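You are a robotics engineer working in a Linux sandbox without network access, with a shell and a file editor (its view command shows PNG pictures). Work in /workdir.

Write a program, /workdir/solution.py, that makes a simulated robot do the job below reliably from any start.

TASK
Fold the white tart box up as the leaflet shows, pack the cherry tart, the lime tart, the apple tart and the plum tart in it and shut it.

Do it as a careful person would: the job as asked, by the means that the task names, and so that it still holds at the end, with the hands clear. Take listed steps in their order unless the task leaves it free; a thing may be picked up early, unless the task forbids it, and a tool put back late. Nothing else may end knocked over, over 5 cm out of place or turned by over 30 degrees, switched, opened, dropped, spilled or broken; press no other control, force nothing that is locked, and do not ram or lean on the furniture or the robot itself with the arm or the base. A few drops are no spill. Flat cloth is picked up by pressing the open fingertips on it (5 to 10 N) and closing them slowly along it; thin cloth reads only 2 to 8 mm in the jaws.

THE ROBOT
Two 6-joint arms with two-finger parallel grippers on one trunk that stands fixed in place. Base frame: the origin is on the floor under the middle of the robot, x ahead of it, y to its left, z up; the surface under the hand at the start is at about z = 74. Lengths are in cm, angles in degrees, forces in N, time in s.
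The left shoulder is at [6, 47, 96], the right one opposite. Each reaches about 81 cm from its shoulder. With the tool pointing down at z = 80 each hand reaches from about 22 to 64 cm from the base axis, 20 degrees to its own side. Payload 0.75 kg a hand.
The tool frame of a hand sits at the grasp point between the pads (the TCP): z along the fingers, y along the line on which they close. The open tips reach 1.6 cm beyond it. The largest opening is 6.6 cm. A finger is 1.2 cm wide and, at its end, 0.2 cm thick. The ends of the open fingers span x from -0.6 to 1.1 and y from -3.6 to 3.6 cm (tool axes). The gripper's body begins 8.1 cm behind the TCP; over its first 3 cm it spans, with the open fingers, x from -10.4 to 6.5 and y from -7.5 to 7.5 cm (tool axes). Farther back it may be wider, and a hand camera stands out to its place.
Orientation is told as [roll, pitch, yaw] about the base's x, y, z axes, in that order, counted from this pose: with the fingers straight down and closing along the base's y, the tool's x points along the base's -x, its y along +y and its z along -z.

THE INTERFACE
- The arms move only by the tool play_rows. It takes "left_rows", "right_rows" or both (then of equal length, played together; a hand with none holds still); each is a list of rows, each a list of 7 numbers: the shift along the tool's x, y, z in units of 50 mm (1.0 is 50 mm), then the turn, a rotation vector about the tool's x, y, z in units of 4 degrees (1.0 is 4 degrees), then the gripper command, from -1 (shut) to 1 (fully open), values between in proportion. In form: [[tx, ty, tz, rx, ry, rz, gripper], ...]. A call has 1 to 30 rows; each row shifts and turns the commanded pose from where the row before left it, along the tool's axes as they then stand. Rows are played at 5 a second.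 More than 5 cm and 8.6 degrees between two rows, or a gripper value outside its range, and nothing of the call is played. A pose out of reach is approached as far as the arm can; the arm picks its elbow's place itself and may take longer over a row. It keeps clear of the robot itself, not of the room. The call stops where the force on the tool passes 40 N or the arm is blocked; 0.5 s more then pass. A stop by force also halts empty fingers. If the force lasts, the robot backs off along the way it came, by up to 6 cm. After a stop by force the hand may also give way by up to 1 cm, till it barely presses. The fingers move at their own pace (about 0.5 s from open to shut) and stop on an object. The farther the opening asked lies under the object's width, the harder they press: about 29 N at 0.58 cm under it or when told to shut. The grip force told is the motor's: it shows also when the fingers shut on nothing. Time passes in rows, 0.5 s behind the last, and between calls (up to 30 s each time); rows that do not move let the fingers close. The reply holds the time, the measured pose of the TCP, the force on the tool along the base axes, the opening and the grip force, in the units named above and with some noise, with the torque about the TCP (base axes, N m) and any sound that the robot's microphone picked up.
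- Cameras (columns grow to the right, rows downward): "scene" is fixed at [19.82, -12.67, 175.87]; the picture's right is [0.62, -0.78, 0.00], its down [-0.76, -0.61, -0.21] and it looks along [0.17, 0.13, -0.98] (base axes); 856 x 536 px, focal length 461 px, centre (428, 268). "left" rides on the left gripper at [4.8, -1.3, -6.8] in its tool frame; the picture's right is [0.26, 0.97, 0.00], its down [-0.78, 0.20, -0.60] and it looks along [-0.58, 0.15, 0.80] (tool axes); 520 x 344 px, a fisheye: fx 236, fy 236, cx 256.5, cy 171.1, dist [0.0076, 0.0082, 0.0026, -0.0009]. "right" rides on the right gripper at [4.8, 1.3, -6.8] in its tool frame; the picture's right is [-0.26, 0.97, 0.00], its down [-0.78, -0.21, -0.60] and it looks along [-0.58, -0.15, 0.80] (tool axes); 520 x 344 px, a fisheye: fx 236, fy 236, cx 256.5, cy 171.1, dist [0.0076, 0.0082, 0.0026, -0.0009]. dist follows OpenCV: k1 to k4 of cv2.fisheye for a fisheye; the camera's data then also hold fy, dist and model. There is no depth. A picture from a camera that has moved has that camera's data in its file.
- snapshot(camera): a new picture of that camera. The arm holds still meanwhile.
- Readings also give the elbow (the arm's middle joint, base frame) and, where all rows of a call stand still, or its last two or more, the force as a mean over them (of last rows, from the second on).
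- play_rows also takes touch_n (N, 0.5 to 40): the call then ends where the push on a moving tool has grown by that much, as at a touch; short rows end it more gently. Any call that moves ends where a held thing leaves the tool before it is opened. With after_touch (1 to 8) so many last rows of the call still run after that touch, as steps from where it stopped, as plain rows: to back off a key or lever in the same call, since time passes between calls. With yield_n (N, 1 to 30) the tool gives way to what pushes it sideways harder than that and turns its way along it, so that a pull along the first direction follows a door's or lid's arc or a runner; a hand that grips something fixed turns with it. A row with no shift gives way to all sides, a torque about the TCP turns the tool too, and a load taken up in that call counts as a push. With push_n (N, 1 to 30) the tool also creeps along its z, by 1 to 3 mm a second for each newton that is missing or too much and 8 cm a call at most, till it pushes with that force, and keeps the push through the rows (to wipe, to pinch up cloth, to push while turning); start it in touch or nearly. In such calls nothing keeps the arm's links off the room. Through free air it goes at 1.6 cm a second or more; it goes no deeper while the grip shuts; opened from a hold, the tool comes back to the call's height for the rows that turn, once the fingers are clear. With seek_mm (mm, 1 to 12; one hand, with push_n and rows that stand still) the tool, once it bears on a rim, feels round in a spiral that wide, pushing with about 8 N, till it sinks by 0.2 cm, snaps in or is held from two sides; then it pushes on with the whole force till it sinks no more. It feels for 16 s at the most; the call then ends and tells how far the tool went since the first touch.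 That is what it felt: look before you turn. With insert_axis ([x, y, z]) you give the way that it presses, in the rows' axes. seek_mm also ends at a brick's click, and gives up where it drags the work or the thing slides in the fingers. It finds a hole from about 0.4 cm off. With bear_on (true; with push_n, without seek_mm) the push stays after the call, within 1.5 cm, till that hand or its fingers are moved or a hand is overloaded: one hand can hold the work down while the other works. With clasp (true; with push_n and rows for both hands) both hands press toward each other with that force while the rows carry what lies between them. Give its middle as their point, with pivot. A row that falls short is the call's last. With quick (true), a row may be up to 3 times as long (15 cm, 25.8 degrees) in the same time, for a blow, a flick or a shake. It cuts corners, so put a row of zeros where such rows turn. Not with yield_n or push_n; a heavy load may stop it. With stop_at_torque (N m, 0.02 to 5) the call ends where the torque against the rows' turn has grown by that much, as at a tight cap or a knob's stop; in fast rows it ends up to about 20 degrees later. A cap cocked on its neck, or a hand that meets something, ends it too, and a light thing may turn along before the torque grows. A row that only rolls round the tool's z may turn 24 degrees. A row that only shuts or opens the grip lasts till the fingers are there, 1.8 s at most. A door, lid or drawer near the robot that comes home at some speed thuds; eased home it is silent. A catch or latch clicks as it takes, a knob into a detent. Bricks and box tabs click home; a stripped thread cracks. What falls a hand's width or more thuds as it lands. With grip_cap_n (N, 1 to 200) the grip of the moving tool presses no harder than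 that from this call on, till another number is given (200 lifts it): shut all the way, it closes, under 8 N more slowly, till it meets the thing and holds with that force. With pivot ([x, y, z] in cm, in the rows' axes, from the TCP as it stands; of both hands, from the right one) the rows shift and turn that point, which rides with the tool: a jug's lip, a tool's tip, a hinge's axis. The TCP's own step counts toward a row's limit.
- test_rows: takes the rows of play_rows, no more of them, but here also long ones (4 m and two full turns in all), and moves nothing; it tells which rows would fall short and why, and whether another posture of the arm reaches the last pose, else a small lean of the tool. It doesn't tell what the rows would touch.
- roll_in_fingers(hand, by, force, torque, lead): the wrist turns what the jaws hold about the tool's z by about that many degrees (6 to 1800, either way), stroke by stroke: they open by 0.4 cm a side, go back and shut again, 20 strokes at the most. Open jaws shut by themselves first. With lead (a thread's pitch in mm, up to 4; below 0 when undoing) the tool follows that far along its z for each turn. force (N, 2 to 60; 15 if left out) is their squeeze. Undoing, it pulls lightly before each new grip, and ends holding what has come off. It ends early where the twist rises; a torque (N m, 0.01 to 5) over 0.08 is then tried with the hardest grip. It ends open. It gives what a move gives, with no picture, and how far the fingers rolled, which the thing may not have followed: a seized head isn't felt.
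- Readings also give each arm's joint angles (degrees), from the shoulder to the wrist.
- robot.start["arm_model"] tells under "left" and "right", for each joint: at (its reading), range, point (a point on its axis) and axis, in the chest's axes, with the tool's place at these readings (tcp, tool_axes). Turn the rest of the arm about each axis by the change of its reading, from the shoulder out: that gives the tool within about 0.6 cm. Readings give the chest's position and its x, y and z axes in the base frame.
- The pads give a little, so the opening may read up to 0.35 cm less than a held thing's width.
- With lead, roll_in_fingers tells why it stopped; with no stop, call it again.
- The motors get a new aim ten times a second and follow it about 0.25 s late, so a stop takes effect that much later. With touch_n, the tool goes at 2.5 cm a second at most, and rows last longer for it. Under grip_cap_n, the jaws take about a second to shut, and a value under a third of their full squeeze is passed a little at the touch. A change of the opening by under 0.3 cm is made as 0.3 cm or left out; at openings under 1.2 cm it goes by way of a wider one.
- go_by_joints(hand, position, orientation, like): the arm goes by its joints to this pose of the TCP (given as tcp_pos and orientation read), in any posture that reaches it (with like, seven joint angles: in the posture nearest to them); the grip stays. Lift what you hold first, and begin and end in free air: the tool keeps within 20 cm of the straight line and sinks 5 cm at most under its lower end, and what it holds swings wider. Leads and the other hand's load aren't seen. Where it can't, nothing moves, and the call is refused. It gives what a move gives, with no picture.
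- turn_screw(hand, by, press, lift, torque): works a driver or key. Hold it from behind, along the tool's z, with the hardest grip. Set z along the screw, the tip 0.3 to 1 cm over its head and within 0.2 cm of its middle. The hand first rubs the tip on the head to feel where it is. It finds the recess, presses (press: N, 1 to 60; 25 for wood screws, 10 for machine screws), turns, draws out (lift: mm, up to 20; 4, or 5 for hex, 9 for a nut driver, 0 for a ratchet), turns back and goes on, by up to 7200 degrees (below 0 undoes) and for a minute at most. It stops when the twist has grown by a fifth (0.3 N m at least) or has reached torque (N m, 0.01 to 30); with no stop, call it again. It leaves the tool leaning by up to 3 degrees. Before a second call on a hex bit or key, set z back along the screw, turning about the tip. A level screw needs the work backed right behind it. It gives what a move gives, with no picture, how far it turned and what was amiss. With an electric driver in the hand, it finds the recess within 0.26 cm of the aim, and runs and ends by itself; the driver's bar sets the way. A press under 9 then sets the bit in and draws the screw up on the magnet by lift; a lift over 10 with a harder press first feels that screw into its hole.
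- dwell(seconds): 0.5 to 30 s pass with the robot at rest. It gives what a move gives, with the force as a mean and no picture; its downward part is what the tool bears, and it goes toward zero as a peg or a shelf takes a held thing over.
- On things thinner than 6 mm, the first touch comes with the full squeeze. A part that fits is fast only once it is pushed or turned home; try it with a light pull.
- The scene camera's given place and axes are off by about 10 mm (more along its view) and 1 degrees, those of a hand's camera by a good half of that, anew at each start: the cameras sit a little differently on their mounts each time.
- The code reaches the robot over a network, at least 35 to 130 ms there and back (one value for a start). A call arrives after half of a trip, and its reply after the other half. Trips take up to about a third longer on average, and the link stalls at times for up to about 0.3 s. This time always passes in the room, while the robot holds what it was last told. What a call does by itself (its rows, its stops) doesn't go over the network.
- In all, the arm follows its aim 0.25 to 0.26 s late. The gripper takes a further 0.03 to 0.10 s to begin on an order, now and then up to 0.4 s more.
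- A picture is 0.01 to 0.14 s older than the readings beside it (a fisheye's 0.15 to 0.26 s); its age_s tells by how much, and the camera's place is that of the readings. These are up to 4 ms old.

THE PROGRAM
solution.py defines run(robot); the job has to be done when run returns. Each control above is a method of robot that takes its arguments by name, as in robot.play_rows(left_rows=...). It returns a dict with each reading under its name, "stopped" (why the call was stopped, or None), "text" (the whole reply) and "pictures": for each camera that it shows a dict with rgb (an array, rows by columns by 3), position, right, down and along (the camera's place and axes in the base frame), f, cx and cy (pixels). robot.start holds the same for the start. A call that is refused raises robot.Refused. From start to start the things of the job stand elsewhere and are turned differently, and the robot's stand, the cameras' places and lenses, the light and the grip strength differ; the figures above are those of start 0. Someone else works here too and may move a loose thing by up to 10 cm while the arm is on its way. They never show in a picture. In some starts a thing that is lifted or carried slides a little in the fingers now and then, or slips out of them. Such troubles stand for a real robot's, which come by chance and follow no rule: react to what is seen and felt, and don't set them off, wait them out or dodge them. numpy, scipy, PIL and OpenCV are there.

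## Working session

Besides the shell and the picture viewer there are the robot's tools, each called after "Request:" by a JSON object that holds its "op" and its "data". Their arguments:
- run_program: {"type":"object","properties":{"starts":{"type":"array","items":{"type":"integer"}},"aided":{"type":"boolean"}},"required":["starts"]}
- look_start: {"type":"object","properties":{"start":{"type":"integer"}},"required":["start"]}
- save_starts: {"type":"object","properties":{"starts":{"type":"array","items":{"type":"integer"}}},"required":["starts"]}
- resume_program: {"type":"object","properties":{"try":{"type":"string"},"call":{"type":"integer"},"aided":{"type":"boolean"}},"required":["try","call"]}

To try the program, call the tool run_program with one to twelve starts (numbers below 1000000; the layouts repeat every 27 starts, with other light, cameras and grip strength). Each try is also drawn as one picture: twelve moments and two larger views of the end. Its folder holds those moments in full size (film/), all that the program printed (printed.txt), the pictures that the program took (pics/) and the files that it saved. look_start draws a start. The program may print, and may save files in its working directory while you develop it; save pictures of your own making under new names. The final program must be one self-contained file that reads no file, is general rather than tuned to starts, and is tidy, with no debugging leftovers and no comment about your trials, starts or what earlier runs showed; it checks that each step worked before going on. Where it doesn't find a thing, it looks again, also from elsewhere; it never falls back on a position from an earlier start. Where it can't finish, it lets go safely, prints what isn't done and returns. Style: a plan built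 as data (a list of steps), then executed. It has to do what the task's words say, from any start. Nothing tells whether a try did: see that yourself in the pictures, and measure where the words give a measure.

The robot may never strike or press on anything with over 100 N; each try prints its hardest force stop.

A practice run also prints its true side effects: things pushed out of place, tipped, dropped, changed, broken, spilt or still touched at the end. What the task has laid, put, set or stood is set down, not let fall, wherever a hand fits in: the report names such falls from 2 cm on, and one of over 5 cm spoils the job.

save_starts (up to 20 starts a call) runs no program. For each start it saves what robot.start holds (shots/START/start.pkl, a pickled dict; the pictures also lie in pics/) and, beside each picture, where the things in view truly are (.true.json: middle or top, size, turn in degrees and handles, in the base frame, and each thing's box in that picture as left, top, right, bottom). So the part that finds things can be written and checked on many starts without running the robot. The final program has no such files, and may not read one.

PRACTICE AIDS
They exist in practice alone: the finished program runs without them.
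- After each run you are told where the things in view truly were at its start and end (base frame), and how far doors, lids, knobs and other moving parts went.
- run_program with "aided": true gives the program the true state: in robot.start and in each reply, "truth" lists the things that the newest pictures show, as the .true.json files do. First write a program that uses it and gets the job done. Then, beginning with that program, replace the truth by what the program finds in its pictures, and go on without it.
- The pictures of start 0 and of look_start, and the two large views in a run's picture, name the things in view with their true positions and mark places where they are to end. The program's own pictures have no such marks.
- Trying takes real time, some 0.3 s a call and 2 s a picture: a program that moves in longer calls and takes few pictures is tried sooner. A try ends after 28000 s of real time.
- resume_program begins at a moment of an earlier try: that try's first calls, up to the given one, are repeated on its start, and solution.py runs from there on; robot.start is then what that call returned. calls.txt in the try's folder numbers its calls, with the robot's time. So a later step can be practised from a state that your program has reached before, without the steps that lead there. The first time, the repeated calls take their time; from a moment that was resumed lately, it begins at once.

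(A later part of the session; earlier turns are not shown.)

```bash
cd /workdir/src && cat c_tart.py | sed -n 1,120p; sed -n 1,82p c_see.py; ls t4*.py t3*.py | tr '\n' ' '; grep -l "scout\|bare" t*.py | tr '\n' ' '
```

```text
from c_see import *  # dev


# ---------------------------------------------------------------- seeing the tarts

TARTS = ('cherry', 'lime', 'apple', 'plum')
TART_RADIUS, TART_HEIGHT, FILLING = 2.65, 1.8, 1.6


class Ground:
    """A grid of places on the table, and maps over it."""

    def __init__(self, low, high, cell):
        self.low, self.cell = np.array(low), cell
        self.places = np.stack(np.meshgrid(*(np.arange(a, b, cell) for a, b in zip(low, high)), indexing='ij'), axis=-1)

    def at(self, image, points):
        """A map's values at these points."""
        return sample(image, ((np.atleast_2d(points)[None, :, :2] - self.low) / self.cell)[..., ::-1])[0]

    def best(self, image):
        return self.places.reshape(-1, 2)[image.argmax()]

    def distance_to(self, mask):
        return self.cell * cv2.distanceTransform(np.uint8(~mask), cv2.DIST_L2, cv2.DIST_MASK_PRECISE)

    def off(self, point):
        return np.linalg.norm(self.places - point[:2], axis=-1)

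    def under(self, boxes):
        """The places that any of these boxes covers."""
        mask = np.zeros(self.places.shape[:2], np.uint8)
        for box in boxes:
            for name, (R, t) in box.frames.items():
                corners = np.array(PANELS[name][3]) @ R[:2, :2].T + t[:2]
                cv2.fillConvexPoly(mask, np.int32(np.round((corners - self.low) / self.cell))[:, ::-1].copy(), 1)
        return mask > 0

    def mean(self, image, inner, outer):
        """The mean of a map over a ring about each place."""
        steps = np.arange(-int(outer / self.cell) - 1, int(outer / self.cell) + 2) * self.cell
        radius = np.hypot(*np.meshgrid(steps, steps))
        ring = ((radius >= inner) & (radius <= outer)).astype(np.float32)
        return cv2.filter2D(image.astype(np.float32), -1, ring / ring.sum(), borderType=cv2.BORDER_CONSTANT)

    def looks(self, view, z):
        """How much each place at height z looks like each tart's filling, bare 'table', 'card' or any 'colour'."""
        pixels = view.project(np.dstack([self.places, np.full(self.places.shape[:2], TABLE + z)]))
        logs = sample(np.log(view.smooth + 12), pixels)
        usual = np.median(np.log(view.smooth[view.wood >= min(view.wood.max(), 0.9)] + 12), axis=0)
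        wood = sample(view.wood, pixels) * ramp(np.abs((logs - usual) @ np.float32([-1, 1, 0])), 0.2, 0.1)
        around = cv2.GaussianBlur(np.dstack([logs * wood[..., None], wood]), (0, 0), 4 / self.cell)
        light, green, blue = (logs - (around[..., :3] + 0.03 * usual) / (around[..., 3:] + 0.03)).transpose(2, 0, 1)
        green, blue = green - light, blue - light
        looks = {'cherry': (ramp(-green, 0.05, 0.3) * ramp(blue + green / 2 - light / 3, 0.55, 0.35)
                            * ramp(light - green / 6, 0.3, 0.15)),
                 'plum': ramp(0.3 * blue - green, 0.2, 0.5) * ramp(blue + green / 2, 0.1, 0.3),
                 'lime': ramp(green - blue / 3, 0.12, 0.28) * ramp(light, -0.7, -0.5),
                 'apple': (ramp(light + green, 0.1, 0.26) * ramp(blue, 0.85, 0.65) * ramp(green, 0.33, 0.26)
                           * ramp(green - blue / 5, -0.01, 0.04)),
                 'table': ramp(abs(green), 0.16, 0.08) * ramp(abs(blue), 0.35, 0.2) * ramp(abs(light), 0.5, 0.3),
                 'card': sample(view.card, pixels),
                 'colour': np.maximum(ramp(np.ptp(logs, axis=-1), 0.42, 0.65), ramp(logs @ [0.5, -1, 0.5], 0.07, 0.15))}
        return {name: look * (logs.min(axis=-1) > 2) for name, look in looks.items()}

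    def likeness(self, looks, name):
        """How well this tart would explain the picture at each place: 1 at best."""
        alone = ramp(self.mean(looks['table'] + looks['card'], 3.2, 4.4), 0.1, 0.5)
        return (self.mean(looks[name], 0, 2.0) - 2 * self.mean(looks[name], 3.2, 4.4)) * alone


TABLETOP = Ground((18, -52), (84, 52), 0.25)


def locate_tart(view, name, near, least=0.7):
    """The middle of a tart that a picture shows whole, not far from this place; None if it shows none."""
    ground = Ground(near[:2] - 16, near[:2] + 16, 0.125)
    looks = ground.looks(view, FILLING)
    likeness = ground.likeness(looks, name)
    if likeness.max() < least:
        return None
    middle = ground.best(likeness)
    for _ in range(4):
        weight = looks[name] * (ground.off(middle) < TART_RADIUS + 0.2)
        middle = (ground.places * weight[..., None]).sum(axis=(0, 1)) / weight.sum()
    return middle


def locate_on_card(view, near):
    """The middle of whichever tart stands on white card at about this place; None if the picture shows none."""
    ground = Ground(near - 6, near + 6, 0.125)
    colour = ground.looks(view, FILLING)['colour']
    likeness = (ground.mean(colour, 0, 2.5) - ground.mean(colour, 2.8, 3.3)) * (ground.off(near) < 2)
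    if SHOW: print(likeness.max())  # dev
    return ground.best(likeness) if likeness.max() > 0.5 else None
from b_arm import *  # dev


# ---------------------------------------------------------------- seeing the box

CUT_WORTH = 25    # so many pixels of white are worth one pixel's length of a cut edge
WHITE = np.array([1, 0.98, 0.9])
SURE, TRUST = 0.55, 0.45    # the share of the box's outline that is found in a good fit, and in the poorest usable one
SHOW = 0  # dev


class Stand:
    """The stand of the scene camera, which sits a little off its given place."""

    def __init__(self):
        self.errors = np.zeros(6)
        self.spread = np.diag(np.r_[[1.3] * 3, [1.2] * 3] ** 2)
        self.gains = np.ones(3, np.float32)

    @staticmethod
    def camera_pose(camera, p, R, errors):
        return camera[0] + errors[:3], expm(np.radians(errors[3:])) @ camera[1]


class View(Camera):
    """A picture sorted into white card and brown wood, seen from where its carrier really holds the camera.

    `own` is what is left for this picture alone: a shift, a turn and the pixels by which white spills over.
    """

    OWN_DOUBT = np.r_[[0.06] * 3, [0.002] * 3, 0.5]

    def __init__(self, picture, carrier):
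        super().__init__(picture)
        self.carrier = carrier
        self.sort()
        self.read = (self.at, self.R), getattr(carrier, 'p', None), getattr(carrier, 'R', None)
        self.place(carrier.errors, np.zeros(7))
        nudged = [carrier.camera_pose(*self.read, carrier.errors + 0.01 * e) for e in np.eye(len(carrier.errors))]
        self.by_errors = np.array([np.r_[at - self.at, logm(R @ self.R.T)] for at, R in nudged]).T / 0.01

    def sort(self):
        """Rate each pixel as card, as wood and as a dark cut edge on card."""
        self.smooth = rgb = cv2.GaussianBlur(np.minimum(self.rgb * self.carrier.gains, 255), (0, 0), 0.7)
        red, self.blue = rgb[..., 0], np.ascontiguousarray(rgb[..., 2])
        ratio = (self.blue + 2) / (red + 2)
        plain = np.abs(rgb[..., 1] - (red + self.blue) / 2) < 0.12 * red + 6
        self.card = ramp(ratio, 0.55, 0.7) * ramp(self.blue, 45, 70) * plain
        self.wood = ramp(ratio, 0.6, 0.48) * ramp(red, 35, 60)
        filled = cv2.morphologyEx(self.blue, cv2.MORPH_CLOSE, np.ones((9, 9)))
        on_card = cv2.morphologyEx(self.card, cv2.MORPH_CLOSE, np.ones((9, 9)))
        self.cut = cv2.GaussianBlur(ramp((filled - self.blue) / (filled + 10), 0.1, 0.4) * on_card, (0, 0), 1.5)

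    def place(self, errors, own):
        at, R = self.carrier.camera_pose(*self.read, errors)
        self.own, self.at, self.R = own, at + own[:3], expm(own[3:6]) @ R

    def outline(self, box):
        """Points of the box at which white should end in this picture, their pixels, normals and panels."""
        frames = box.frames
        points, outward, owner = [], [], []
        for index, (name, slab) in enumerate(SLABS.items()):
            R, t = frames[name]
            face = CARD if (self.at - t) @ R[:, 2] > CARD / 2 else 0.0
            points.append((slab.points + face * Z) @ R.T + t)
            outward.append(np.c_[slab.outward @ R.T, np.cross(slab.outward, Z) @ R.T])
            owner += [index] * len(slab.points)
        points, outward, owner = np.vstack(points), np.vstack(outward), np.array(owner)
        pixels = self.project(points)
        tangent = self.project(points + 0.05 * outward[:, 3:]) - pixels
        normals = tangent[:, ::-1] * [1, -1] / (np.linalg.norm(tangent, axis=1, keepdims=True) + 1e-9)
        away = self.project(points + 0.05 * outward[:, :3]) - pixels
        normals *= np.sign((normals * away).sum(axis=1, keepdims=True))
        keep = ((pixels > 4) & (pixels < np.array(self.blue.shape[::-1]) - 5)).all(axis=1)
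        points, pixels, normals, owner = points[keep], pixels[keep], normals[keep], owner[keep]
        probes = self.rays(np.vstack([pixels + k * normals for k in (-0.05, -2, 0.5, 2)]))
        depth, white = (a.reshape(4, -1) for a in box.trace(self.at, probes))
        seen = np.abs(depth[0] - np.linalg.norm(points - self.at, axis=1)) < 0.5
        keep = seen & white[1] & ~white[2] & ~white[3]
        return points[keep], pixels[keep], normals[keep], owner[keep]

    def along_cuts(self, box, names):
t30.py t31.py t32.py t33.py t34.py t35.py t36.py t37.py t38.py t39.py t40.py t41.py t42.py t43.py t44.py t45.py t46.py t47.py t48.py t49.py 
```

```bash
cd /workdir/src; ls; sed -n 1,80p g_pack.py; grep -n "edge" *.py | grep -v "^t[0-9]" | head -60
```

```text
a_geo.py
b_arm.py
c_see.py
c_tart.py
cal.pkl
d_job.py
e_ops.py
f_roll.py
fake.py
final.sh
g_pack.py
h_lid.py
i_plan.py
lg.py
lint.py
mk.sh
old
room9.png
rs.sh
sk.py
sn.py
st.py
t10.py
t11.py
t12.py
t13.py
t14.py
t15.py
t16.py
t17.py
t18.py
t19.py
t20.py
t21.py
t22.py
t23.py
t24.py
t25.py
t26.py
t27.py
t28.py
t29.py
t30.py
t31.py
t32.py
t33.py
t34.py
t35.py
t36.py
t37.py
t38.py
t39.py
t40.py
t41.py
t42.py
t43.py
t44.py
t45.py
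t46.py
t47.py
t48.py
t49.py
t5.py
t50.py
t6.py
t7.py
t8.py
t9.py
util.py
x1.py
x10.py
x11.py
x12.py
x13.py
x2.py
x3.py
x4.py
x5.py
x6.py
x7.py
x8.py
x9.py
z_dev.py
from f_roll import *  # dev


# ---------------------------------------------------------------- the tarts

SLOTS = [(u, v) for u in (3.35, -3.35) for v in (3.1, -3.4)]
GRIP_AT = 0.6    # the fingertips' height over the table as they take a tart
GENTLE = 4.0    # N
HELD, LOOSE = 4.5, 5.8    # the openings that hold a tart and that let it go
KEEP_OFF = 5.0    # from a tart's middle to the blank
LOW, HIGH = 2.4, 6.8    # how far a tart is lifted to pass over another, and over a wall


def scout(job):
    """Look over the table for the tarts, for its near edge and for whatever else stands on it."""
    votes = {name: 0 for name in TARTS if name not in job.packed}
    free = TABLETOP.under([job.box])
    bare = np.zeros_like(free)
    for count, (x, y, camera) in enumerate(((36, 27, -20), (48, 22, 25), (33, 16, -70), (46, 30, -45), (30, 22, 40))):
        job.travel(**{side: Pose([x, y * sign, TABLE + 19], facing(camera * sign), width=WIDE)
                      for side, sign in SIGN.items()})
        for view in map(job.view, ('scene', *SIGN)):
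            looks = TABLETOP.looks(view, FILLING)
            for name in votes:
                votes[name] += ramp(TABLETOP.likeness(looks, name), 0.5, 0.9)
            if view.fisheye:
                bare |= TABLETOP.mean(TABLETOP.looks(view, 0)['table'], 0, 0.8) > 0.6
        missing = [name for name in votes if votes[name].max() < 1.5]
        if count >= 2 and not missing:
            break
    else:
        raise Failed(f'the {missing[0]} tart is not to be seen')
    for name in votes:
        job.tarts[name] = TABLETOP.best(cv2.GaussianBlur(votes[name], (0, 0), 2))
        free |= TABLETOP.off(job.tarts[name]) < TART_RADIUS + 1.5
    free = TABLETOP.mean(free | bare, 0, 1.5) > 0.5
    job.elbow_room = TABLETOP.distance_to(~free)
    if job.edge is None:
        ahead = np.abs(TABLETOP.places[0, :, 1]) < 30
        job.edge = np.percentile(TABLETOP.places[bare[:, ahead].argmax(axis=0), 0, 0], 30)
        log('   EDGE', job.edge)  # log
    log('   TARTS', job.tarts, {name: round(float(v.max()), 1) for name, v in votes.items()})  # log
    cv2.imwrite(f'room{job.robot.n}.png', np.uint8(np.clip(job.elbow_room * 30, 0, 255))[::-1, ::-1])  # log


class Grasp:
    """A hand round a tart, with its fingers leaning the way that its camera looks."""

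    def __init__(self, side, look, lean):
        self.side, self.look, self.lean, self.R = side, look, lean, facing(look, look, lean)

    def at(self, place, lift=0.0, width=WIDE, back=0.0, rows=1):
        rim = TART_HEIGHT - 0.5
        tip = 0.35, 0, TIP_Z - (rim - GRIP_AT) / cos(self.lean) + TIP_HALF * sin(self.lean)
        return Pose(np.r_[place, TABLE + rim + lift] - back * self.R[:, 2], self.R, tip, width, rows=rows)

    def merit(self, job, name, place):
        """How well the hand fits round the tart at this place: below zero it does not."""
        pose = self.at(place)
        least = min(0.9, *(ease(self.side, pose.p + lift * Z, pose.R) - 0.5 for lift in (0, HIGH)))
        if least < -1:
            return least
        middles, radii = map(np.concatenate, zip(*(hand_spheres(pose.p, pose.R, width) for width in (HELD, LOOSE))))
        heights, walls = middles[:, 2] - TABLE, standing(job.box)
        if walls:
            least = min(least, (job.box.distance(middles, walls) - radii).min() + 0.5,
                        (job.box.distance(middles, ('back ear+', 'back ear-')) - radii).min() - 0.4)
        for other in other_tarts(job, name):
            apart = np.maximum(np.linalg.norm(middles[:, :2] - other, axis=1) - TART_RADIUS, heights - TART_HEIGHT)
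            least = min(least, (apart - radii).min() + 0.1)
        low = ramp(heights - radii, 13, 3) * ramp(middles[:, 0] - job.edge, 3, 8) * radii
        crowded = (np.maximum(radii + 1 - TABLETOP.at(job.elbow_room, middles), 0) * low).sum()
        twist = np.abs(joints_for(self.side, pose.p, pose.R)) @ [0, 0, 0, 2, 0, 1]
        tried = sum(ramp(hand_shift(pose, missed), 7, 2) for missed in job.missed)
        return least - max(least, 0) * np.tanh(crowded / 56 + twist / 600) - max(crowded - 15, 0) / 40 - tried


def hand_shift(one, two):
    """How far the parts of a hand move at most from one pose to another."""
    return np.linalg.norm(hand_spheres(one.p, one.R, WIDE)[0] - hand_spheres(two.p, two.R, WIDE)[0], axis=1).max()
a_geo.py:123:    """name: (parent, point on the crease, way from the crease to the free edge, convex outline).
a_geo.py:237:        """How far each ray runs before it meets a panel, and whether it meets white there or a cut edge."""
b_arm.py:45:    """Balls that fill a finger, a flat wedge: x, how far out from the pad, z and radius."""
c_see.py:6:CUT_WORTH = 25    # so many pixels of white are worth one pixel's length of a cut edge
c_see.py:43:        """Rate each pixel as card, as wood and as a dark cut edge on card."""
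c_see.py:83:        """The length, in pixels, over which dark lines on white lie where these panels show their cut edges."""
c_see.py:100:    def find_edges(self, pixels, normals, reach):
c_see.py:155:            offset, clear = view.find_edges(pixels, normals, reach if view.fisheye else max(reach // 2, 3))
c_see.py:217:def scan(box, views, folds, edge):
c_see.py:218:    """The box with the one of these folds that matches the pictures best. edge: where the table begins."""
c_see.py:233:        evidence = (sample(view.card, pixels) * ((ahead > edge + 1) & (ahead < 62)) - sample(view.wood, pixels)).ravel()
d_job.py:48:        self.edge = None
d_job.py:63:        x = max(self.edge + 14, nearest) if whole else np.clip(self.edge + 9, nearest, 41)
d_job.py:81:                box = scan(box, views, folds, self.edge)
e_ops.py:54:    The inner finger pins the box down. The outer one takes the panel's edge along as the hand tips over,
fake.py:46:S.Job.edge=property(lambda j: min(true_flat(shot_truth(N%27))[0]-17,32), lambda j,v: None); G['fit']=fit; G['search']=lambda box,*a: box
g_pack.py:15:    """Look over the table for the tarts, for its near edge and for whatever else stands on it."""
g_pack.py:38:    if job.edge is None:
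g_pack.py:40:        job.edge = np.percentile(TABLETOP.places[bare[:, ahead].argmax(axis=0), 0, 0], 30)
g_pack.py:41:        log('   EDGE', job.edge)  # log
g_pack.py:71:        low = ramp(heights - radii, 13, 3) * ramp(middles[:, 0] - job.edge, 3, 8) * radii
h_lid.py:76:    def under_edge(angle, lean, off=0.0):
h_lid.py:82:        way = [under_edge(start, 32, 3), under_edge(start, 45, 0.9), under_edge(start + 3, 47),
h_lid.py:83:               under_edge((start + 49) / 2, 48), under_edge(46, 48), lifting(17, 52, 1.5, 48, 3)]
util.py:30:        off,cl=view.find_edges(px,n,4)
z_dev.py:79:        for k, v in dict(tarts={}, missed=[], packed=[], elbow_room=None, edge=24).items(): job.__dict__.setdefault(k, v)
```

```bash
cd /workdir/src; cat c_tart.py; cat d_job.py
```

```text
from c_see import *  # dev


# ---------------------------------------------------------------- seeing the tarts

TARTS = ('cherry', 'lime', 'apple', 'plum')
TART_RADIUS, TART_HEIGHT, FILLING = 2.65, 1.8, 1.6


class Ground:
    """A grid of places on the table, and maps over it."""

    def __init__(self, low, high, cell):
        self.low, self.cell = np.array(low), cell
        self.places = np.stack(np.meshgrid(*(np.arange(a, b, cell) for a, b in zip(low, high)), indexing='ij'), axis=-1)

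    def at(self, image, points):
        """A map's values at these points."""
        return sample(image, ((np.atleast_2d(points)[None, :, :2] - self.low) / self.cell)[..., ::-1])[0]

    def best(self, image):
        return self.places.reshape(-1, 2)[image.argmax()]

    def distance_to(self, mask):
        return self.cell * cv2.distanceTransform(np.uint8(~mask), cv2.DIST_L2, cv2.DIST_MASK_PRECISE)

    def off(self, point):
        return np.linalg.norm(self.places - point[:2], axis=-1)

    def under(self, boxes):
        """The places that any of these boxes covers."""
        mask = np.zeros(self.places.shape[:2], np.uint8)
        for box in boxes:
            for name, (R, t) in box.frames.items():
                corners = np.array(PANELS[name][3]) @ R[:2, :2].T + t[:2]
                cv2.fillConvexPoly(mask, np.int32(np.round((corners - self.low) / self.cell))[:, ::-1].copy(), 1)
        return mask > 0

    def mean(self, image, inner, outer):
        """The mean of a map over a ring about each place."""
        steps = np.arange(-int(outer / self.cell) - 1, int(outer / self.cell) + 2) * self.cell
        radius = np.hypot(*np.meshgrid(steps, steps))
        ring = ((radius >= inner) & (radius <= outer)).astype(np.float32)
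        return cv2.filter2D(image.astype(np.float32), -1, ring / ring.sum(), borderType=cv2.BORDER_CONSTANT)

    def looks(self, view, z):
        """How much each place at height z looks like each tart's filling, bare 'table', 'card' or any 'colour'."""
        pixels = view.project(np.dstack([self.places, np.full(self.places.shape[:2], TABLE + z)]))
        logs = sample(np.log(view.smooth + 12), pixels)
        usual = np.median(np.log(view.smooth[view.wood >= min(view.wood.max(), 0.9)] + 12), axis=0)
        wood = sample(view.wood, pixels) * ramp(np.abs((logs - usual) @ np.float32([-1, 1, 0])), 0.2, 0.1)
        around = cv2.GaussianBlur(np.dstack([logs * wood[..., None], wood]), (0, 0), 4 / self.cell)
        light, green, blue = (logs - (around[..., :3] + 0.03 * usual) / (around[..., 3:] + 0.03)).transpose(2, 0, 1)
        green, blue = green - light, blue - light
        looks = {'cherry': (ramp(-green, 0.05, 0.3) * ramp(blue + green / 2 - light / 3, 0.55, 0.35)
                            * ramp(light - green / 6, 0.3, 0.15)),
                 'plum': ramp(0.3 * blue - green, 0.2, 0.5) * ramp(blue + green / 2, 0.1, 0.3),
                 'lime': ramp(green - blue / 3, 0.12, 0.28) * ramp(light, -0.7, -0.5),
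                 'apple': (ramp(light + green, 0.1, 0.26) * ramp(blue, 0.85, 0.65) * ramp(green, 0.33, 0.26)
                           * ramp(green - blue / 5, -0.01, 0.04)),
                 'table': ramp(abs(green), 0.16, 0.08) * ramp(abs(blue), 0.35, 0.2) * ramp(abs(light), 0.5, 0.3),
                 'card': sample(view.card, pixels),
                 'colour': np.maximum(ramp(np.ptp(logs, axis=-1), 0.42, 0.65), ramp(logs @ [0.5, -1, 0.5], 0.07, 0.15))}
        return {name: look * (logs.min(axis=-1) > 2) for name, look in looks.items()}

    def likeness(self, looks, name):
        """How well this tart would explain the picture at each place: 1 at best."""
        alone = ramp(self.mean(looks['table'] + looks['card'], 3.2, 4.4), 0.1, 0.5)
        return (self.mean(looks[name], 0, 2.0) - 2 * self.mean(looks[name], 3.2, 4.4)) * alone


TABLETOP = Ground((18, -52), (84, 52), 0.25)


def locate_tart(view, name, near, least=0.7):
    """The middle of a tart that a picture shows whole, not far from this place; None if it shows none."""
    ground = Ground(near[:2] - 16, near[:2] + 16, 0.125)
    looks = ground.looks(view, FILLING)
    likeness = ground.likeness(looks, name)
    if likeness.max() < least:
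        return None
    middle = ground.best(likeness)
    for _ in range(4):
        weight = looks[name] * (ground.off(middle) < TART_RADIUS + 0.2)
        middle = (ground.places * weight[..., None]).sum(axis=(0, 1)) / weight.sum()
    return middle


def locate_on_card(view, near):
    """The middle of whichever tart stands on white card at about this place; None if the picture shows none."""
    ground = Ground(near - 6, near + 6, 0.125)
    colour = ground.looks(view, FILLING)['colour']
    likeness = (ground.mean(colour, 0, 2.5) - ground.mean(colour, 2.8, 3.3)) * (ground.off(near) < 2)
    if SHOW: print(likeness.max())  # dev
    return ground.best(likeness) if likeness.max() > 0.5 else None
from c_tart import *  # dev
log = print  # dev


# ---------------------------------------------------------------- looking and getting about

TIP_X, TIP_HALF, TIP_Z = 0.45, 0.5, 1.6
SIGN = {'left': 1, 'right': -1}
APART = 2.5    # the least gap between the hands


def facing(camera_heading, lean_heading=0.0, lean=0.0):
    """Tool axes with the hand's camera tipped toward one heading and the fingers leaning toward another."""
    return rot(heading(lean_heading - 90), lean) @ rot(Z, camera_heading) @ TOOL_DOWN


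def fingertip(R, finger=0, width=0.0):
    """The lowest place of a finger's end (finger: +1 or -1 along the tool's y, 0 for between them)."""
    return np.array([TIP_X - TIP_HALF * np.clip(R[2, 0] / 0.05, -1, 1), finger * width / 2, TIP_Z])


def raised(pose, z):
    """The same pose with the TCP no lower than z."""
    return Pose(np.r_[pose.p[:2], max(pose.p[2], z)], pose.R, (0, 0, 0), pose.width)


class Stance:
    """A way to hold the hand, in the box's axes: where its camera looks, and where and how far its fingers lean."""

    def __init__(self, box, look, toward=0.0, lean=0.0):
        self.box, self.R = box, facing(box.bearing(look), box.bearing(toward), lean)

    def at(self, u, v, z, width, finger=(0, 0, 0), push=(0, 0, 0), command=None, rows=1):
        """The end of the finger on the side `finger` (or the place between the two) is at (u, v, z)."""
        which = np.sign(np.round(self.R[:, 1] @ self.box.R @ finger, 3))
        return Pose(self.box.point(u, v, z), self.R, fingertip(self.R, which, width),
                    width if command is None else command, self.box.R @ push, rows)


class Job:
    """The robot, and what it knows of the box."""

    def __init__(self, robot):
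        self.robot = robot
        self.arms = Arms(robot)
        self.stand = Stand()
        self.box = None
        self.edge = None
        self.tarts = {}    # where the loose tarts stand on the table
        self.packed = {}    # (u, v) of those in the box
        self.elbow_room = None    # how far each place on the table is from anything in the way
        self.missed = []    # poses of a hand in which it failed to take a tart

    def hand(self, end):
        """The hand that is nearer to the box's front (end = 1) or to its lid (end = -1)."""
        return 'left' if end == self.box.flip else 'right'

    def bench(self, shift=2.0, whole=False, nearest=39.5):
        """A place for the box where the hands reach it.

        shift: how far from the robot's middle toward the front hand; whole: with the near panels over the table too.
        """
        x = max(self.edge + 14, nearest) if whole else np.clip(self.edge + 9, nearest, 41)
        return Box(x, shift * self.box.flip, 180 * round(self.box.yaw / 180))

    def tip(self, side):
        """(u, v, z) of the place between a hand's fingertips."""
        p, R = self.arms[side].true_pose()
        return self.box.local(p + R @ fingertip(R))

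    def view(self, camera):
        picture = self.robot.snapshot(camera=camera)['pictures'][camera]
        return View(picture, self.stand if camera == 'scene' else self.arms[camera])

    def match(self, box, views, scans):
        """The box near this one that fits the pictures best, and the share of its outline that was found."""
        doubt = {name: 1.5 for name, angle in box.fold.items() if abs(angle) > 2} | {'place': 1.5, 'yaw': 3}
        doubt |= {name: 6 for folds in scans for name in folds[0]}
        for reaches in ((24, 16, 10, 6), (10, 6, 4, 3, 3)):
            for folds in scans:
                box = scan(box, views, folds, self.edge)
            box, share = fit(box, views, doubt, reaches)
        log('   SEE', np.array([box.x, box.y, box.yaw]), {k: round(float(v), 1) for k, v in box.fold.items() if abs(v) > .9}, round(share, 2))  # log
        return box, share

    def look(self, views, scans=()):
        """Bring the box up to date from new pictures. scans: lists of folds to try, for what may have moved far."""
        box, share = self.match(self.box, views, scans)
        if share < SURE:
            views = views + [self.view('scene')]
            found = search(self.box, views, self.box.yaw + np.arange(-32, 33, 4), 13)
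            box, share = max((box, share), self.match(found, views, scans), key=lambda result: result[1])
        if share < TRUST:
            raise Stopped('the box is not to be seen as it should be')
        self.box = box

    def room(self, side, way):
        """The least room that a hand has on its way, from the box and from the other hand."""
        other = self.arms[OTHER[side]]
        least = np.inf
        for p, R, width, *_ in way:
            middles, radii = hand_spheres(p, R, width)
            least = min(least, (self.box.distance(middles) - radii).min(),
                        hand_gap((p, R, width), (*other.want, other.width)) + 1 - APART, ease(side, p, R) + 2)
        return least

    def way_to(self, side, pose):
        """Poses that take a hand to `pose` over whatever is in between."""
        arm = self.arms[side]
        here, best = arm.here(), (-np.inf, None)
        for z in TABLE + np.array([8, 11, 14, 18, 22, 27]):
            up, over = raised(here, z), raised(pose, z)
            over.swing = True
            way = ([up] if here.p[2] < z - 0.5 else []) + [over]
            room = self.room(side, arm.route(way, 3, 10)[int(max(z - here.p[2], 0) / 3):])
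            way += [pose] if pose.p[2] < z else []
            if room > best[0] + 0.3:
                best = room, way
            if room > 1.5:
                break
        return best[1]

    def travel(self, **poses):
        """Take hands to these poses: together, or one after the other where they would come too close."""
        pace = {'step': 4.5, 'turn': 8}
        for side in poses:
            self.arms[side].trim = np.zeros(3)
        ways = {side: self.way_to(side, pose) for side, pose in poses.items()}
        if len(ways) == 2:
            one, two = (self.arms[side].route(way, **pace) for side, way in ways.items())
            if min(hand_gap(one[min(i, len(one) - 1)][:3], two[min(i, len(two) - 1)][:3])
                   for i in range(max(len(one), len(two)))) < APART:
                for side in sorted(ways, key=lambda side: -self.room(side, self.arms[side].route(ways[side], **pace))):
                    self.travel(**{side: poses[side]})
                return
        self.arms.go(ways, rest=2, **pace)
        for side in ways:
            if self.arms[side].adrift:
                self.arms.anchor(side)

    def let_go(self):
        """Open both hands, lift them from wherever they are, and take up their commands anew."""
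        for side, arm in self.arms.arm.items():
            for _ in range(3):
                here = Pose(*arm.want, (0, 0, 0), min(arm.opening + 1.2, WIDE), rows=2)
                back = Pose(here.p, here.R, (0, 0, 4), here.width)
                try:
                    self.arms.go({side: [here, back, raised(back, TABLE + 13)]}, step=1, rest=2)
                    self.arms.anchor(side)
                    break
                except Stopped:
                    continue

    def parked(self, side):
        """Out of the other hand's way, with the box in view."""
        point = np.array([27, 31 * SIGN[side], TABLE + 20])
        toward = self.box.point(0, 0) - point
        return Pose(point, facing(atan2(toward[1], toward[0])), width=WIDE)

    def park(self, *sides):
        poses = {side: self.parked(side) for side in sides}
        poses = {side: pose for side, pose in poses.items() if np.linalg.norm(pose.p - self.arms[side].want[0]) > 2}
        if poses:
            self.travel(**poses)

    def survey(self, scans=()):
        """Look at the box from above both of its ends."""
        self.travel(**{self.hand(end): Stance(self.box, -90 * end, -90 * end, 10).at(-2, 11 * end, 13, WIDE)
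                       for end in (1, -1)})
        self.look([self.view(side) for side in SIGN], scans)


def until(done, tries, complaint):
    """Ask for one try after another until done() says so."""
    for count in range(tries):
        if done():
            return
        yield count
    if not done():
        raise Failed(complaint)


def find_box(job):
    """Find the flat blank, and learn from it where the hands and the cameras really are."""
    if job.box is not None:
        job.park(*SIGN)
    views = [job.view(camera) for camera in ('scene', *SIGN)]
    doubt = {'place': 3, 'yaw': 6}
    job.box, _ = fit(search(Box(45, 0, 0), views[:1], range(-90, 270, 6), 24), views[:1], doubt)
    middle = np.clip(job.box.point(0, -6)[1], -6, 6)
    for side in SIGN:
        job.arms.anchor(side)
    for x, y, z, camera, lean_heading, lean in ((33, 15, 11, -15, 0, 0), (44, 13, 9, -80, 0, 30),
                                                (37, 14, 9, -100, 180, 25), (48, 15, 11, -165, -45, 15)):
        job.travel(**{side: Pose([x, middle + y * sign, TABLE + z], facing(camera * sign, lean_heading * sign, lean))
                      for side, sign in SIGN.items()})
        views += [job.view(side) for side in SIGN]
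    balance(job.box, views)
    log('   GAINS', job.stand.gains, *(job.arms[h].gains for h in SIGN))  # log
    job.box, share = fit(job.box, views, doubt, (40, 30, 30, 20, 20, 14, 9, 6, 4, 3, 3), learn=True)
    log('   CAL', np.array([job.box.x, job.box.y, job.box.yaw]), round(share, 2), *(job.arms[h].errors.round(1) for h in SIGN))  # log
    if share < SURE:
        raise Stopped('the flat blank is not to be seen')
```

```bash
cd /workdir; ls | head -80; grep -h EDGE 086_start*/log.txt 070_start*/log.txt 069_start*/log.txt 2>/dev/null | tr '\n' ' '; echo; sed -n 1,60p 086_start1127/log.txt | cut -c1-200; cat src/z_dev.py; cat src/util.py
```

```text
dev
pics
runs
shots
solution.py
src
src_060
src_062
src_069
src_070
src_086
start0



# ================================================================ dev harness
import os, pickle, builtins, time, json
np.set_printoptions(precision=2, suppress=True, linewidth=220)
DRY = os.getcwd().startswith('/workdir/src')
def log(*a):
    if DRY: builtins.print(*a)
    else:
        with open('log.txt', 'a') as f: builtins.print(*a, file=f)
def start_no():
    try: return int(os.getcwd().split('start')[-1])
    except Exception: return int(os.environ.get('START', 0))
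NAMES = {'front':'front wall','rim':'wall top','inner':'inner wall','back':'back wall','lid':'lid','flap':'lid flap',
 'side+':'left side','side-':'right side','wing+':'left lid wing','wing-':'right lid wing',
 'front ear+':'left front ear','front ear-':'right front ear','back ear+':'left back ear','back ear-':'right back ear'}
class Spy:
    """logs every call"""
    def __init__(s, robot, n=0):
        s.r = robot; s.start = robot.start; s.n = n; s.Refused = getattr(robot, 'Refused', Exception); s.last = s.moved = robot.start; s.truth = {}; s.frame = None
        s.note(robot.start)
    def note(s, r):
        s.seen = {t['name']: t for t in r.get('truth') or []}; s.truth.update(s.seen)
    def play_rows(s, **k):
        r = s.r.play_rows(**k); s.n += 1; s.last = s.moved = r
        extra = [l for l in r['text'].split('\n') if not l.startswith(('clock', 'left_', 'right_', 'chest', 'left joints', 'right joints', 'stops so'))]
        if extra: log('   !!', extra)
        return r
    def snapshot(s, camera):
        r = s.r.snapshot(camera=camera); s.n += 1; s.note(r)
        if s.seen:
            b = s.seen.get('white tart box')
            log(f'   [{s.n}] {camera} TRUTH', b and (b['centre'], b['yaw'] % 360 - 180, b['tilt']),
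                {k: s.seen['white tart box ' + v]['now'] for k, v in NAMES.items() if abs(s.seen.get('white tart box ' + v, {'now': 0})['now']) > .9})
        if not DRY:
            with open('snaps.pkl', 'ab') as f: pickle.dump((s.n, camera, {k: v for k, v in (s.moved | r).items() if k not in ('text', 'arm_model')}), f)
        return r
    def __getattr__(s, name):
        def call(**k):
            r = getattr(s.r, name)(**k); s.n += 1; s.last = r; return r
        return call
def cheat(job):
    T = job.robot.truth
    job.box = job.box.but({k: T['white tart box ' + v]['now'] for k, v in NAMES.items() if 'white tart box ' + v in T})
_go = Arms.go
def spy_go(self, poses, step=3.5, turn=7.0, rest=0, **options):
    spy = self.robot
    ways = {h: self[h].route(poses[h], step, turn) if h in poses else [(*self[h].want, self[h].width, 0, 0)] for h in SHOULDER}
    n = max(map(len, ways.values()))
    g = min((hand_gap(*(w[min(i, len(w) - 1)][:3] for w in ways.values())), i) for i in range(n))
    if g[0] < 2.3: log('   !!GAP', spy.n + 1, np.round(g, 1))
    for h in poses:
        e = min((ease(h, *w[:2]), i) for i, w in enumerate(ways[h]))
        if e[0] < 0: log('   !!EASE', spy.n + 1, h, np.round(e, 1), joints_for(h, *ways[h][e[1]][:2]))
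        f = min((lambda P, r: (P[42:, 2] - r[42:]).min() - 74)(*hand_spheres(*w[:3])) for w in ways[h])
        if f < .5: log('   !!FLOOR', spy.n + 1, h, round(f, 1))
    ok = None
    try: _go(self, poses, step, turn, rest, **options)
    except Stopped as e: ok = e
    box = spy.frame() if spy.frame else Box(0, 0, 0); B, c = box.R, box.point(0, 0)
    for h in poses:
        a = self[h]; tip = poses[h][-1].tip; p, R = a.true_pose(); w = poses[h][-1]
        f = lambda p, R: B.T @ (p + R @ tip - c)
        log(f"[{spy.n}] t={spy.last['clock']:.0f} {h[0]} want {f(w.p, w.R)} off {f(p, R) - f(w.p, w.R)} r {(B.T @ np.degrees(logm(R @ w.R.T))).round(1)} F {(B.T @ a.force).round(0)} T {(B.T @ a.torque)} w {a.opening} gf {spy.last[h + '_finger_force']}")
    if ok: raise ok
Arms.go = spy_go
class Pick(pickle.Pickler):
    def persistent_id(self, obj): return obj.__name__ if isinstance(obj, type) and obj.__module__ == __name__ else None
class Unpick(pickle.Unpickler):
    def persistent_load(self, name): return globals()[name]
def dev_run(robot, plan, resume=None, stop=None):
    """resume=(folder, step): go on from the state saved before that step"""
    first = 0
    if resume:
        first = resume[1]; n, job = Unpick(open(f'/workdir/runs/{resume[0]}/state{first}.pkl', 'rb')).load()
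        spy = Spy(robot, n); job.robot = job.arms.robot = spy; job.arms.__dict__.setdefault('clicks', 0)
        for a in job.arms.arm.values(): a.__dict__.setdefault('trim', np.zeros(3)); a.__dict__.setdefault('tip', np.zeros(3)); a.__dict__.setdefault('told', a.want); a.__dict__.setdefault('adrift', False); a.__dict__.setdefault('gains', np.ones(3, np.float32))
        job.stand.__dict__.setdefault('gains', np.ones(3, np.float32))
        for k, v in dict(tarts={}, missed=[], packed=[], elbow_room=None, edge=24).items(): job.__dict__.setdefault(k, v)
        if isinstance(job.packed, list): job.packed = {n: job.box.local(np.r_[job.tarts.pop(n), 74])[:2] for n in job.packed}
    else:
        spy = Spy(robot); job = Job(spy)
    spy.frame = lambda: job.box or Box(0, 0, 0)
    def save(k):
        job.robot = job.arms.robot = None
        with open('/tmp/state.pkl' if DRY else f'state{k}.pkl', 'wb') as f: Pick(f).dump((spy.n, job))
        job.robot = job.arms.robot = spy
    for k, step in list(enumerate(plan))[first:stop]:
        save(k); log(f'STEP {k} after call {spy.n} t={spy.last["clock"]:.0f}', step.action.__name__, list(step.settings.values()))
        try: attempt(job, step)
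        except Failed as e: log('FAILED', e); builtins.print('FAILED', e); job.let_go(); return
    save(k + 1); log(f'STEP {k + 1} after call {spy.n} t={spy.last["clock"]:.0f}')
def park(job, end): job.park(job.hand(end))
def peek(job): cheat(job); job.survey(); job.view('scene')
def wait(job): job.robot.dwell(seconds=10); job.view('scene')
import json, pickle, glob, os, time
import numpy as np
from PIL import Image
np.set_printoptions(precision=2, suppress=True, linewidth=200)
NAMES = {'front':'front wall','rim':'wall top','inner':'inner wall','back':'back wall','lid':'lid','flap':'lid flap',
 'side+':'left side','side-':'right side','wing+':'left lid wing','wing-':'right lid wing',
 'front ear+':'left front ear','front ear-':'right front ear','back ear+':'left back ear','back ear-':'right back ear'}
def shot_truth(i):
    T={}
    for c in ['scene','left','right']:
        for t in json.load(open(f'/workdir/shots/{i}/pics/000_{c}.true.json'))['things']: T[t['name']]=t
    return T
def shot(i): return pickle.load(open(f'/workdir/shots/{i}/start.pkl','rb'))
def load_pic(path):
    p=json.load(open(path+'.json')); p['rgb']=np.array(Image.open(path+'.png').convert('RGB')); return p
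def montage(ims, cols, w, out='/tmp/m.png', labels=None):
    from PIL import ImageDraw
    ims=[Image.fromarray(i) if isinstance(i,np.ndarray) else i for i in ims]
    ims=[i.resize((w,int(i.height*w/i.width)),Image.LANCZOS) for i in ims]
    h=max(i.height for i in ims); M=Image.new('RGB',(cols*w,-(-len(ims)//cols)*h))
    for k,i in enumerate(ims):
        if labels: ImageDraw.Draw(i).text((3,3),str(labels[k]),fill=(0,255,255))
        M.paste(i,((k%cols)*w,(k//cols)*h))
    M.save(out); print(M.size)
def overlay(view, box, scale=2):
    import cv2
    im=cv2.resize(view.rgb,None,fx=scale,fy=scale,interpolation=cv2.INTER_CUBIC).copy()
    P,px,n,o=view.outline(box)
    if len(P):
        off,cl=view.find_edges(px,n,4)
        for p,c,d in zip(px,cl,off): cv2.circle(im,tuple(int(v) for v in ((p+.5)*scale-.5).round()),1,(0,200,0) if c and abs(d-view.own[6])<1.2 else (255,0,0),-1)
    return im
def snaps(run):
    run=sorted(glob.glob(f'/workdir/runs/{run}*'))[0]; out=[]
    with open(run+'/snaps.pkl','rb') as f:
        while True:
            try: out.append(pickle.load(f))
            except EOFError: return out
def true_flat(T):
    """x,y,yaw from the parts' centres of a flat blank"""
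    c=np.array(T['white tart box']['centre'][:2]); A=[];B=[]
    for n,uv in (('lid flap',(0,-30.7)),('lid',(0,-20.9)),('inner wall',(0,16.45)),('wall top',(0,13.6)),('front wall',(0,10.72)),('back wall',(0,-10.72)),('left side',(10.72,0)),('right side',(-10.72,0)),('',(0,0))):
        t=T.get(('white tart box '+n).strip())
        if t: A.append(uv); B.append(t['centre'][:2])
    A=np.array(A,float);B=np.array(B); a=A-A.mean(0); b=B-B.mean(0)
    th=np.arctan2((a[:,0]*b[:,1]-a[:,1]*b[:,0]).sum(),(a*b).sum()); R=np.array([[np.cos(th),-np.sin(th)],[np.sin(th),np.cos(th)]])
    return (*(B.mean(0)-R@A.mean(0)),np.degrees(th))
class _Un(pickle.Unpickler):
    def persistent_load(self, name): return self.G[name]
def load_state(run,k,G):
    u=_Un(open(sorted(glob.glob(f'/workdir/runs/{run}*'))[0]+f'/state{k}.pkl','rb')); u.G=G; return u.load()[1]
def truth_folds(r,old=None):
    T={t['name']:t for t in r.get('truth') or []}
    return (old or {})|{k:T['white tart box '+v]['now'] for k,v in NAMES.items() if 'white tart box '+v in T}
class Replay:
    """a robot that serves recorded snapshots"""
    def __init__(s,job,S): s.job,s.S=job,list(S); job.robot=s
    def snapshot(s,camera):
        n,c,r=s.S.pop(0); assert c==camera,(n,c,camera)
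        for a in s.job.arms.arm.values(): a.read(r)
        return rsed: can't read 086_start1127/log.txt: No such file or directory
```

```bash
cd /workdir/src; sed -n 1,100p c_see.py; cat i_plan.py
```

```text
from b_arm import *  # dev


# ---------------------------------------------------------------- seeing the box

CUT_WORTH = 25    # so many pixels of white are worth one pixel's length of a cut edge
WHITE = np.array([1, 0.98, 0.9])
SURE, TRUST = 0.55, 0.45    # the share of the box's outline that is found in a good fit, and in the poorest usable one
SHOW = 0  # dev


class Stand:
    """The stand of the scene camera, which sits a little off its given place."""

    def __init__(self):
        self.errors = np.zeros(6)
        self.spread = np.diag(np.r_[[1.3] * 3, [1.2] * 3] ** 2)
        self.gains = np.ones(3, np.float32)

    @staticmethod
    def camera_pose(camera, p, R, errors):
        return camera[0] + errors[:3], expm(np.radians(errors[3:])) @ camera[1]


class View(Camera):
    """A picture sorted into white card and brown wood, seen from where its carrier really holds the camera.

    `own` is what is left for this picture alone: a shift, a turn and the pixels by which white spills over.
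    """

    OWN_DOUBT = np.r_[[0.06] * 3, [0.002] * 3, 0.5]

    def __init__(self, picture, carrier):
        super().__init__(picture)
        self.carrier = carrier
        self.sort()
        self.read = (self.at, self.R), getattr(carrier, 'p', None), getattr(carrier, 'R', None)
        self.place(carrier.errors, np.zeros(7))
        nudged = [carrier.camera_pose(*self.read, carrier.errors + 0.01 * e) for e in np.eye(len(carrier.errors))]
        self.by_errors = np.array([np.r_[at - self.at, logm(R @ self.R.T)] for at, R in nudged]).T / 0.01

    def sort(self):
        """Rate each pixel as card, as wood and as a dark cut edge on card."""
        self.smooth = rgb = cv2.GaussianBlur(np.minimum(self.rgb * self.carrier.gains, 255), (0, 0), 0.7)
        red, self.blue = rgb[..., 0], np.ascontiguousarray(rgb[..., 2])
        ratio = (self.blue + 2) / (red + 2)
        plain = np.abs(rgb[..., 1] - (red + self.blue) / 2) < 0.12 * red + 6
        self.card = ramp(ratio, 0.55, 0.7) * ramp(self.blue, 45, 70) * plain
        self.wood = ramp(ratio, 0.6, 0.48) * ramp(red, 35, 60)
        filled = cv2.morphologyEx(self.blue, cv2.MORPH_CLOSE, np.ones((9, 9)))
        on_card = cv2.morphologyEx(self.card, cv2.MORPH_CLOSE, np.ones((9, 9)))
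        self.cut = cv2.GaussianBlur(ramp((filled - self.blue) / (filled + 10), 0.1, 0.4) * on_card, (0, 0), 1.5)

    def place(self, errors, own):
        at, R = self.carrier.camera_pose(*self.read, errors)
        self.own, self.at, self.R = own, at + own[:3], expm(own[3:6]) @ R

    def outline(self, box):
        """Points of the box at which white should end in this picture, their pixels, normals and panels."""
        frames = box.frames
        points, outward, owner = [], [], []
        for index, (name, slab) in enumerate(SLABS.items()):
            R, t = frames[name]
            face = CARD if (self.at - t) @ R[:, 2] > CARD / 2 else 0.0
            points.append((slab.points + face * Z) @ R.T + t)
            outward.append(np.c_[slab.outward @ R.T, np.cross(slab.outward, Z) @ R.T])
            owner += [index] * len(slab.points)
        points, outward, owner = np.vstack(points), np.vstack(outward), np.array(owner)
        pixels = self.project(points)
        tangent = self.project(points + 0.05 * outward[:, 3:]) - pixels
        normals = tangent[:, ::-1] * [1, -1] / (np.linalg.norm(tangent, axis=1, keepdims=True) + 1e-9)
        away = self.project(points + 0.05 * outward[:, :3]) - pixels
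        normals *= np.sign((normals * away).sum(axis=1, keepdims=True))
        keep = ((pixels > 4) & (pixels < np.array(self.blue.shape[::-1]) - 5)).all(axis=1)
        points, pixels, normals, owner = points[keep], pixels[keep], normals[keep], owner[keep]
        probes = self.rays(np.vstack([pixels + k * normals for k in (-0.05, -2, 0.5, 2)]))
        depth, white = (a.reshape(4, -1) for a in box.trace(self.at, probes))
        seen = np.abs(depth[0] - np.linalg.norm(points - self.at, axis=1)) < 0.5
        keep = seen & white[1] & ~white[2] & ~white[3]
        return points[keep], pixels[keep], normals[keep], owner[keep]

    def along_cuts(self, box, names):
        """The length, in pixels, over which dark lines on white lie where these panels show their cut edges."""
        points, along = [], []
        for name in names:
            (R, t), slab = box.frames[name], SLABS[name]
            places = (slab.points[slab.cut] + CARD / 2 * Z) @ R.T + t
            outward = slab.outward[slab.cut] @ R.T
            shown = ((self.at - places) * outward).sum(axis=1) > 0
            points.append(places[shown])
            along.append(np.cross(outward[shown], R[:, 2]))
        points, along = np.vstack(points), np.vstack(along)
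        if not len(points):
            return 0.0
        pixels, reach = self.project(points), np.linalg.norm(points - self.at, axis=1)
        seen = box.trace(self.at, (points - self.at) / reach[:, None])[0] > reach - 0.3
        lengths = np.linalg.norm(self.project(points + 0.5 * along) - pixels, axis=1)
        return (sample(self.cut, [pixels])[0] * seen) @ lengths

    def find_edges(self, pixels, normals, reach):
from h_lid import *  # dev


# ---------------------------------------------------------------- the plan

RETRIES = 5


class Step:
    """One entry of the plan: what is to be done, the function that does it, and that function's settings."""

    def __init__(self, task, action, **settings):
        self.task, self.action, self.settings = task, action, settings


PLAN = [
    Step('find the blank', find_box),
    Step('find the tarts', scout),
    Step('make room round the blank', make_room),
    Step('fold up the near side', crease_panel, name='side-', rest=80, peak=147, end=1, station=6, shift=3.5),
    Step('ease the crease of the inner wall', crease_panel, name='inner', rest=22, peak=90, end=1, station=0, shift=3),
    Step('fold up the far side', crease_panel, name='side+', rest=80, peak=147, end=1, station=6.3, shift=5.2),
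    Step('turn in the front ears', fold_ears, end=1),
    Step('turn in the back ears', fold_ears, end=-1),
    Step('roll the front wall over the ears', roll_front),
    Step('look at the empty box', Job.survey),
    *(Step(f'pack the {name} tart', pack, name=name) for name in TARTS),
    Step('look at the packed box', Job.survey),
    Step('fold the flap', crease_panel, name='flap', rest=45, peak=100, end=-1, station=0, shift=2),
    Step('fold the far wing', crease_panel, name='wing+', rest=86, peak=160, end=-1, station=-21, shift=2),
    Step('fold the near wing', crease_panel, name='wing-', rest=86, peak=160, end=-1, station=-21, shift=2),
    Step('look at the open lid', Job.survey),
    Step('shut the lid', shut_lid),
]


def attempt(job, step):
    """Carry out a step; where it is cut short, let go and take it up again from what is then seen."""
    for _ in range(RETRIES):
        try:
            return step.action(job, **step.settings)
        except Stopped as trouble:
            print(f'Trying again to {step.task}: {trouble}')
            log('   RETRY', trouble)  # log
            job.let_go()
    return step.action(job, **step.settings)


def run(robot):
    job = Job(robot)
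    for index, step in enumerate(PLAN):
        try:
            attempt(job, step)
        except (Failed, robot.Refused) as trouble:
            print(f'Giving up: {trouble}. Not done:', '; '.join(left.task for left in PLAN[index:]))
            job.let_go()
            return
    print('The box is folded, packed and shut.')
```

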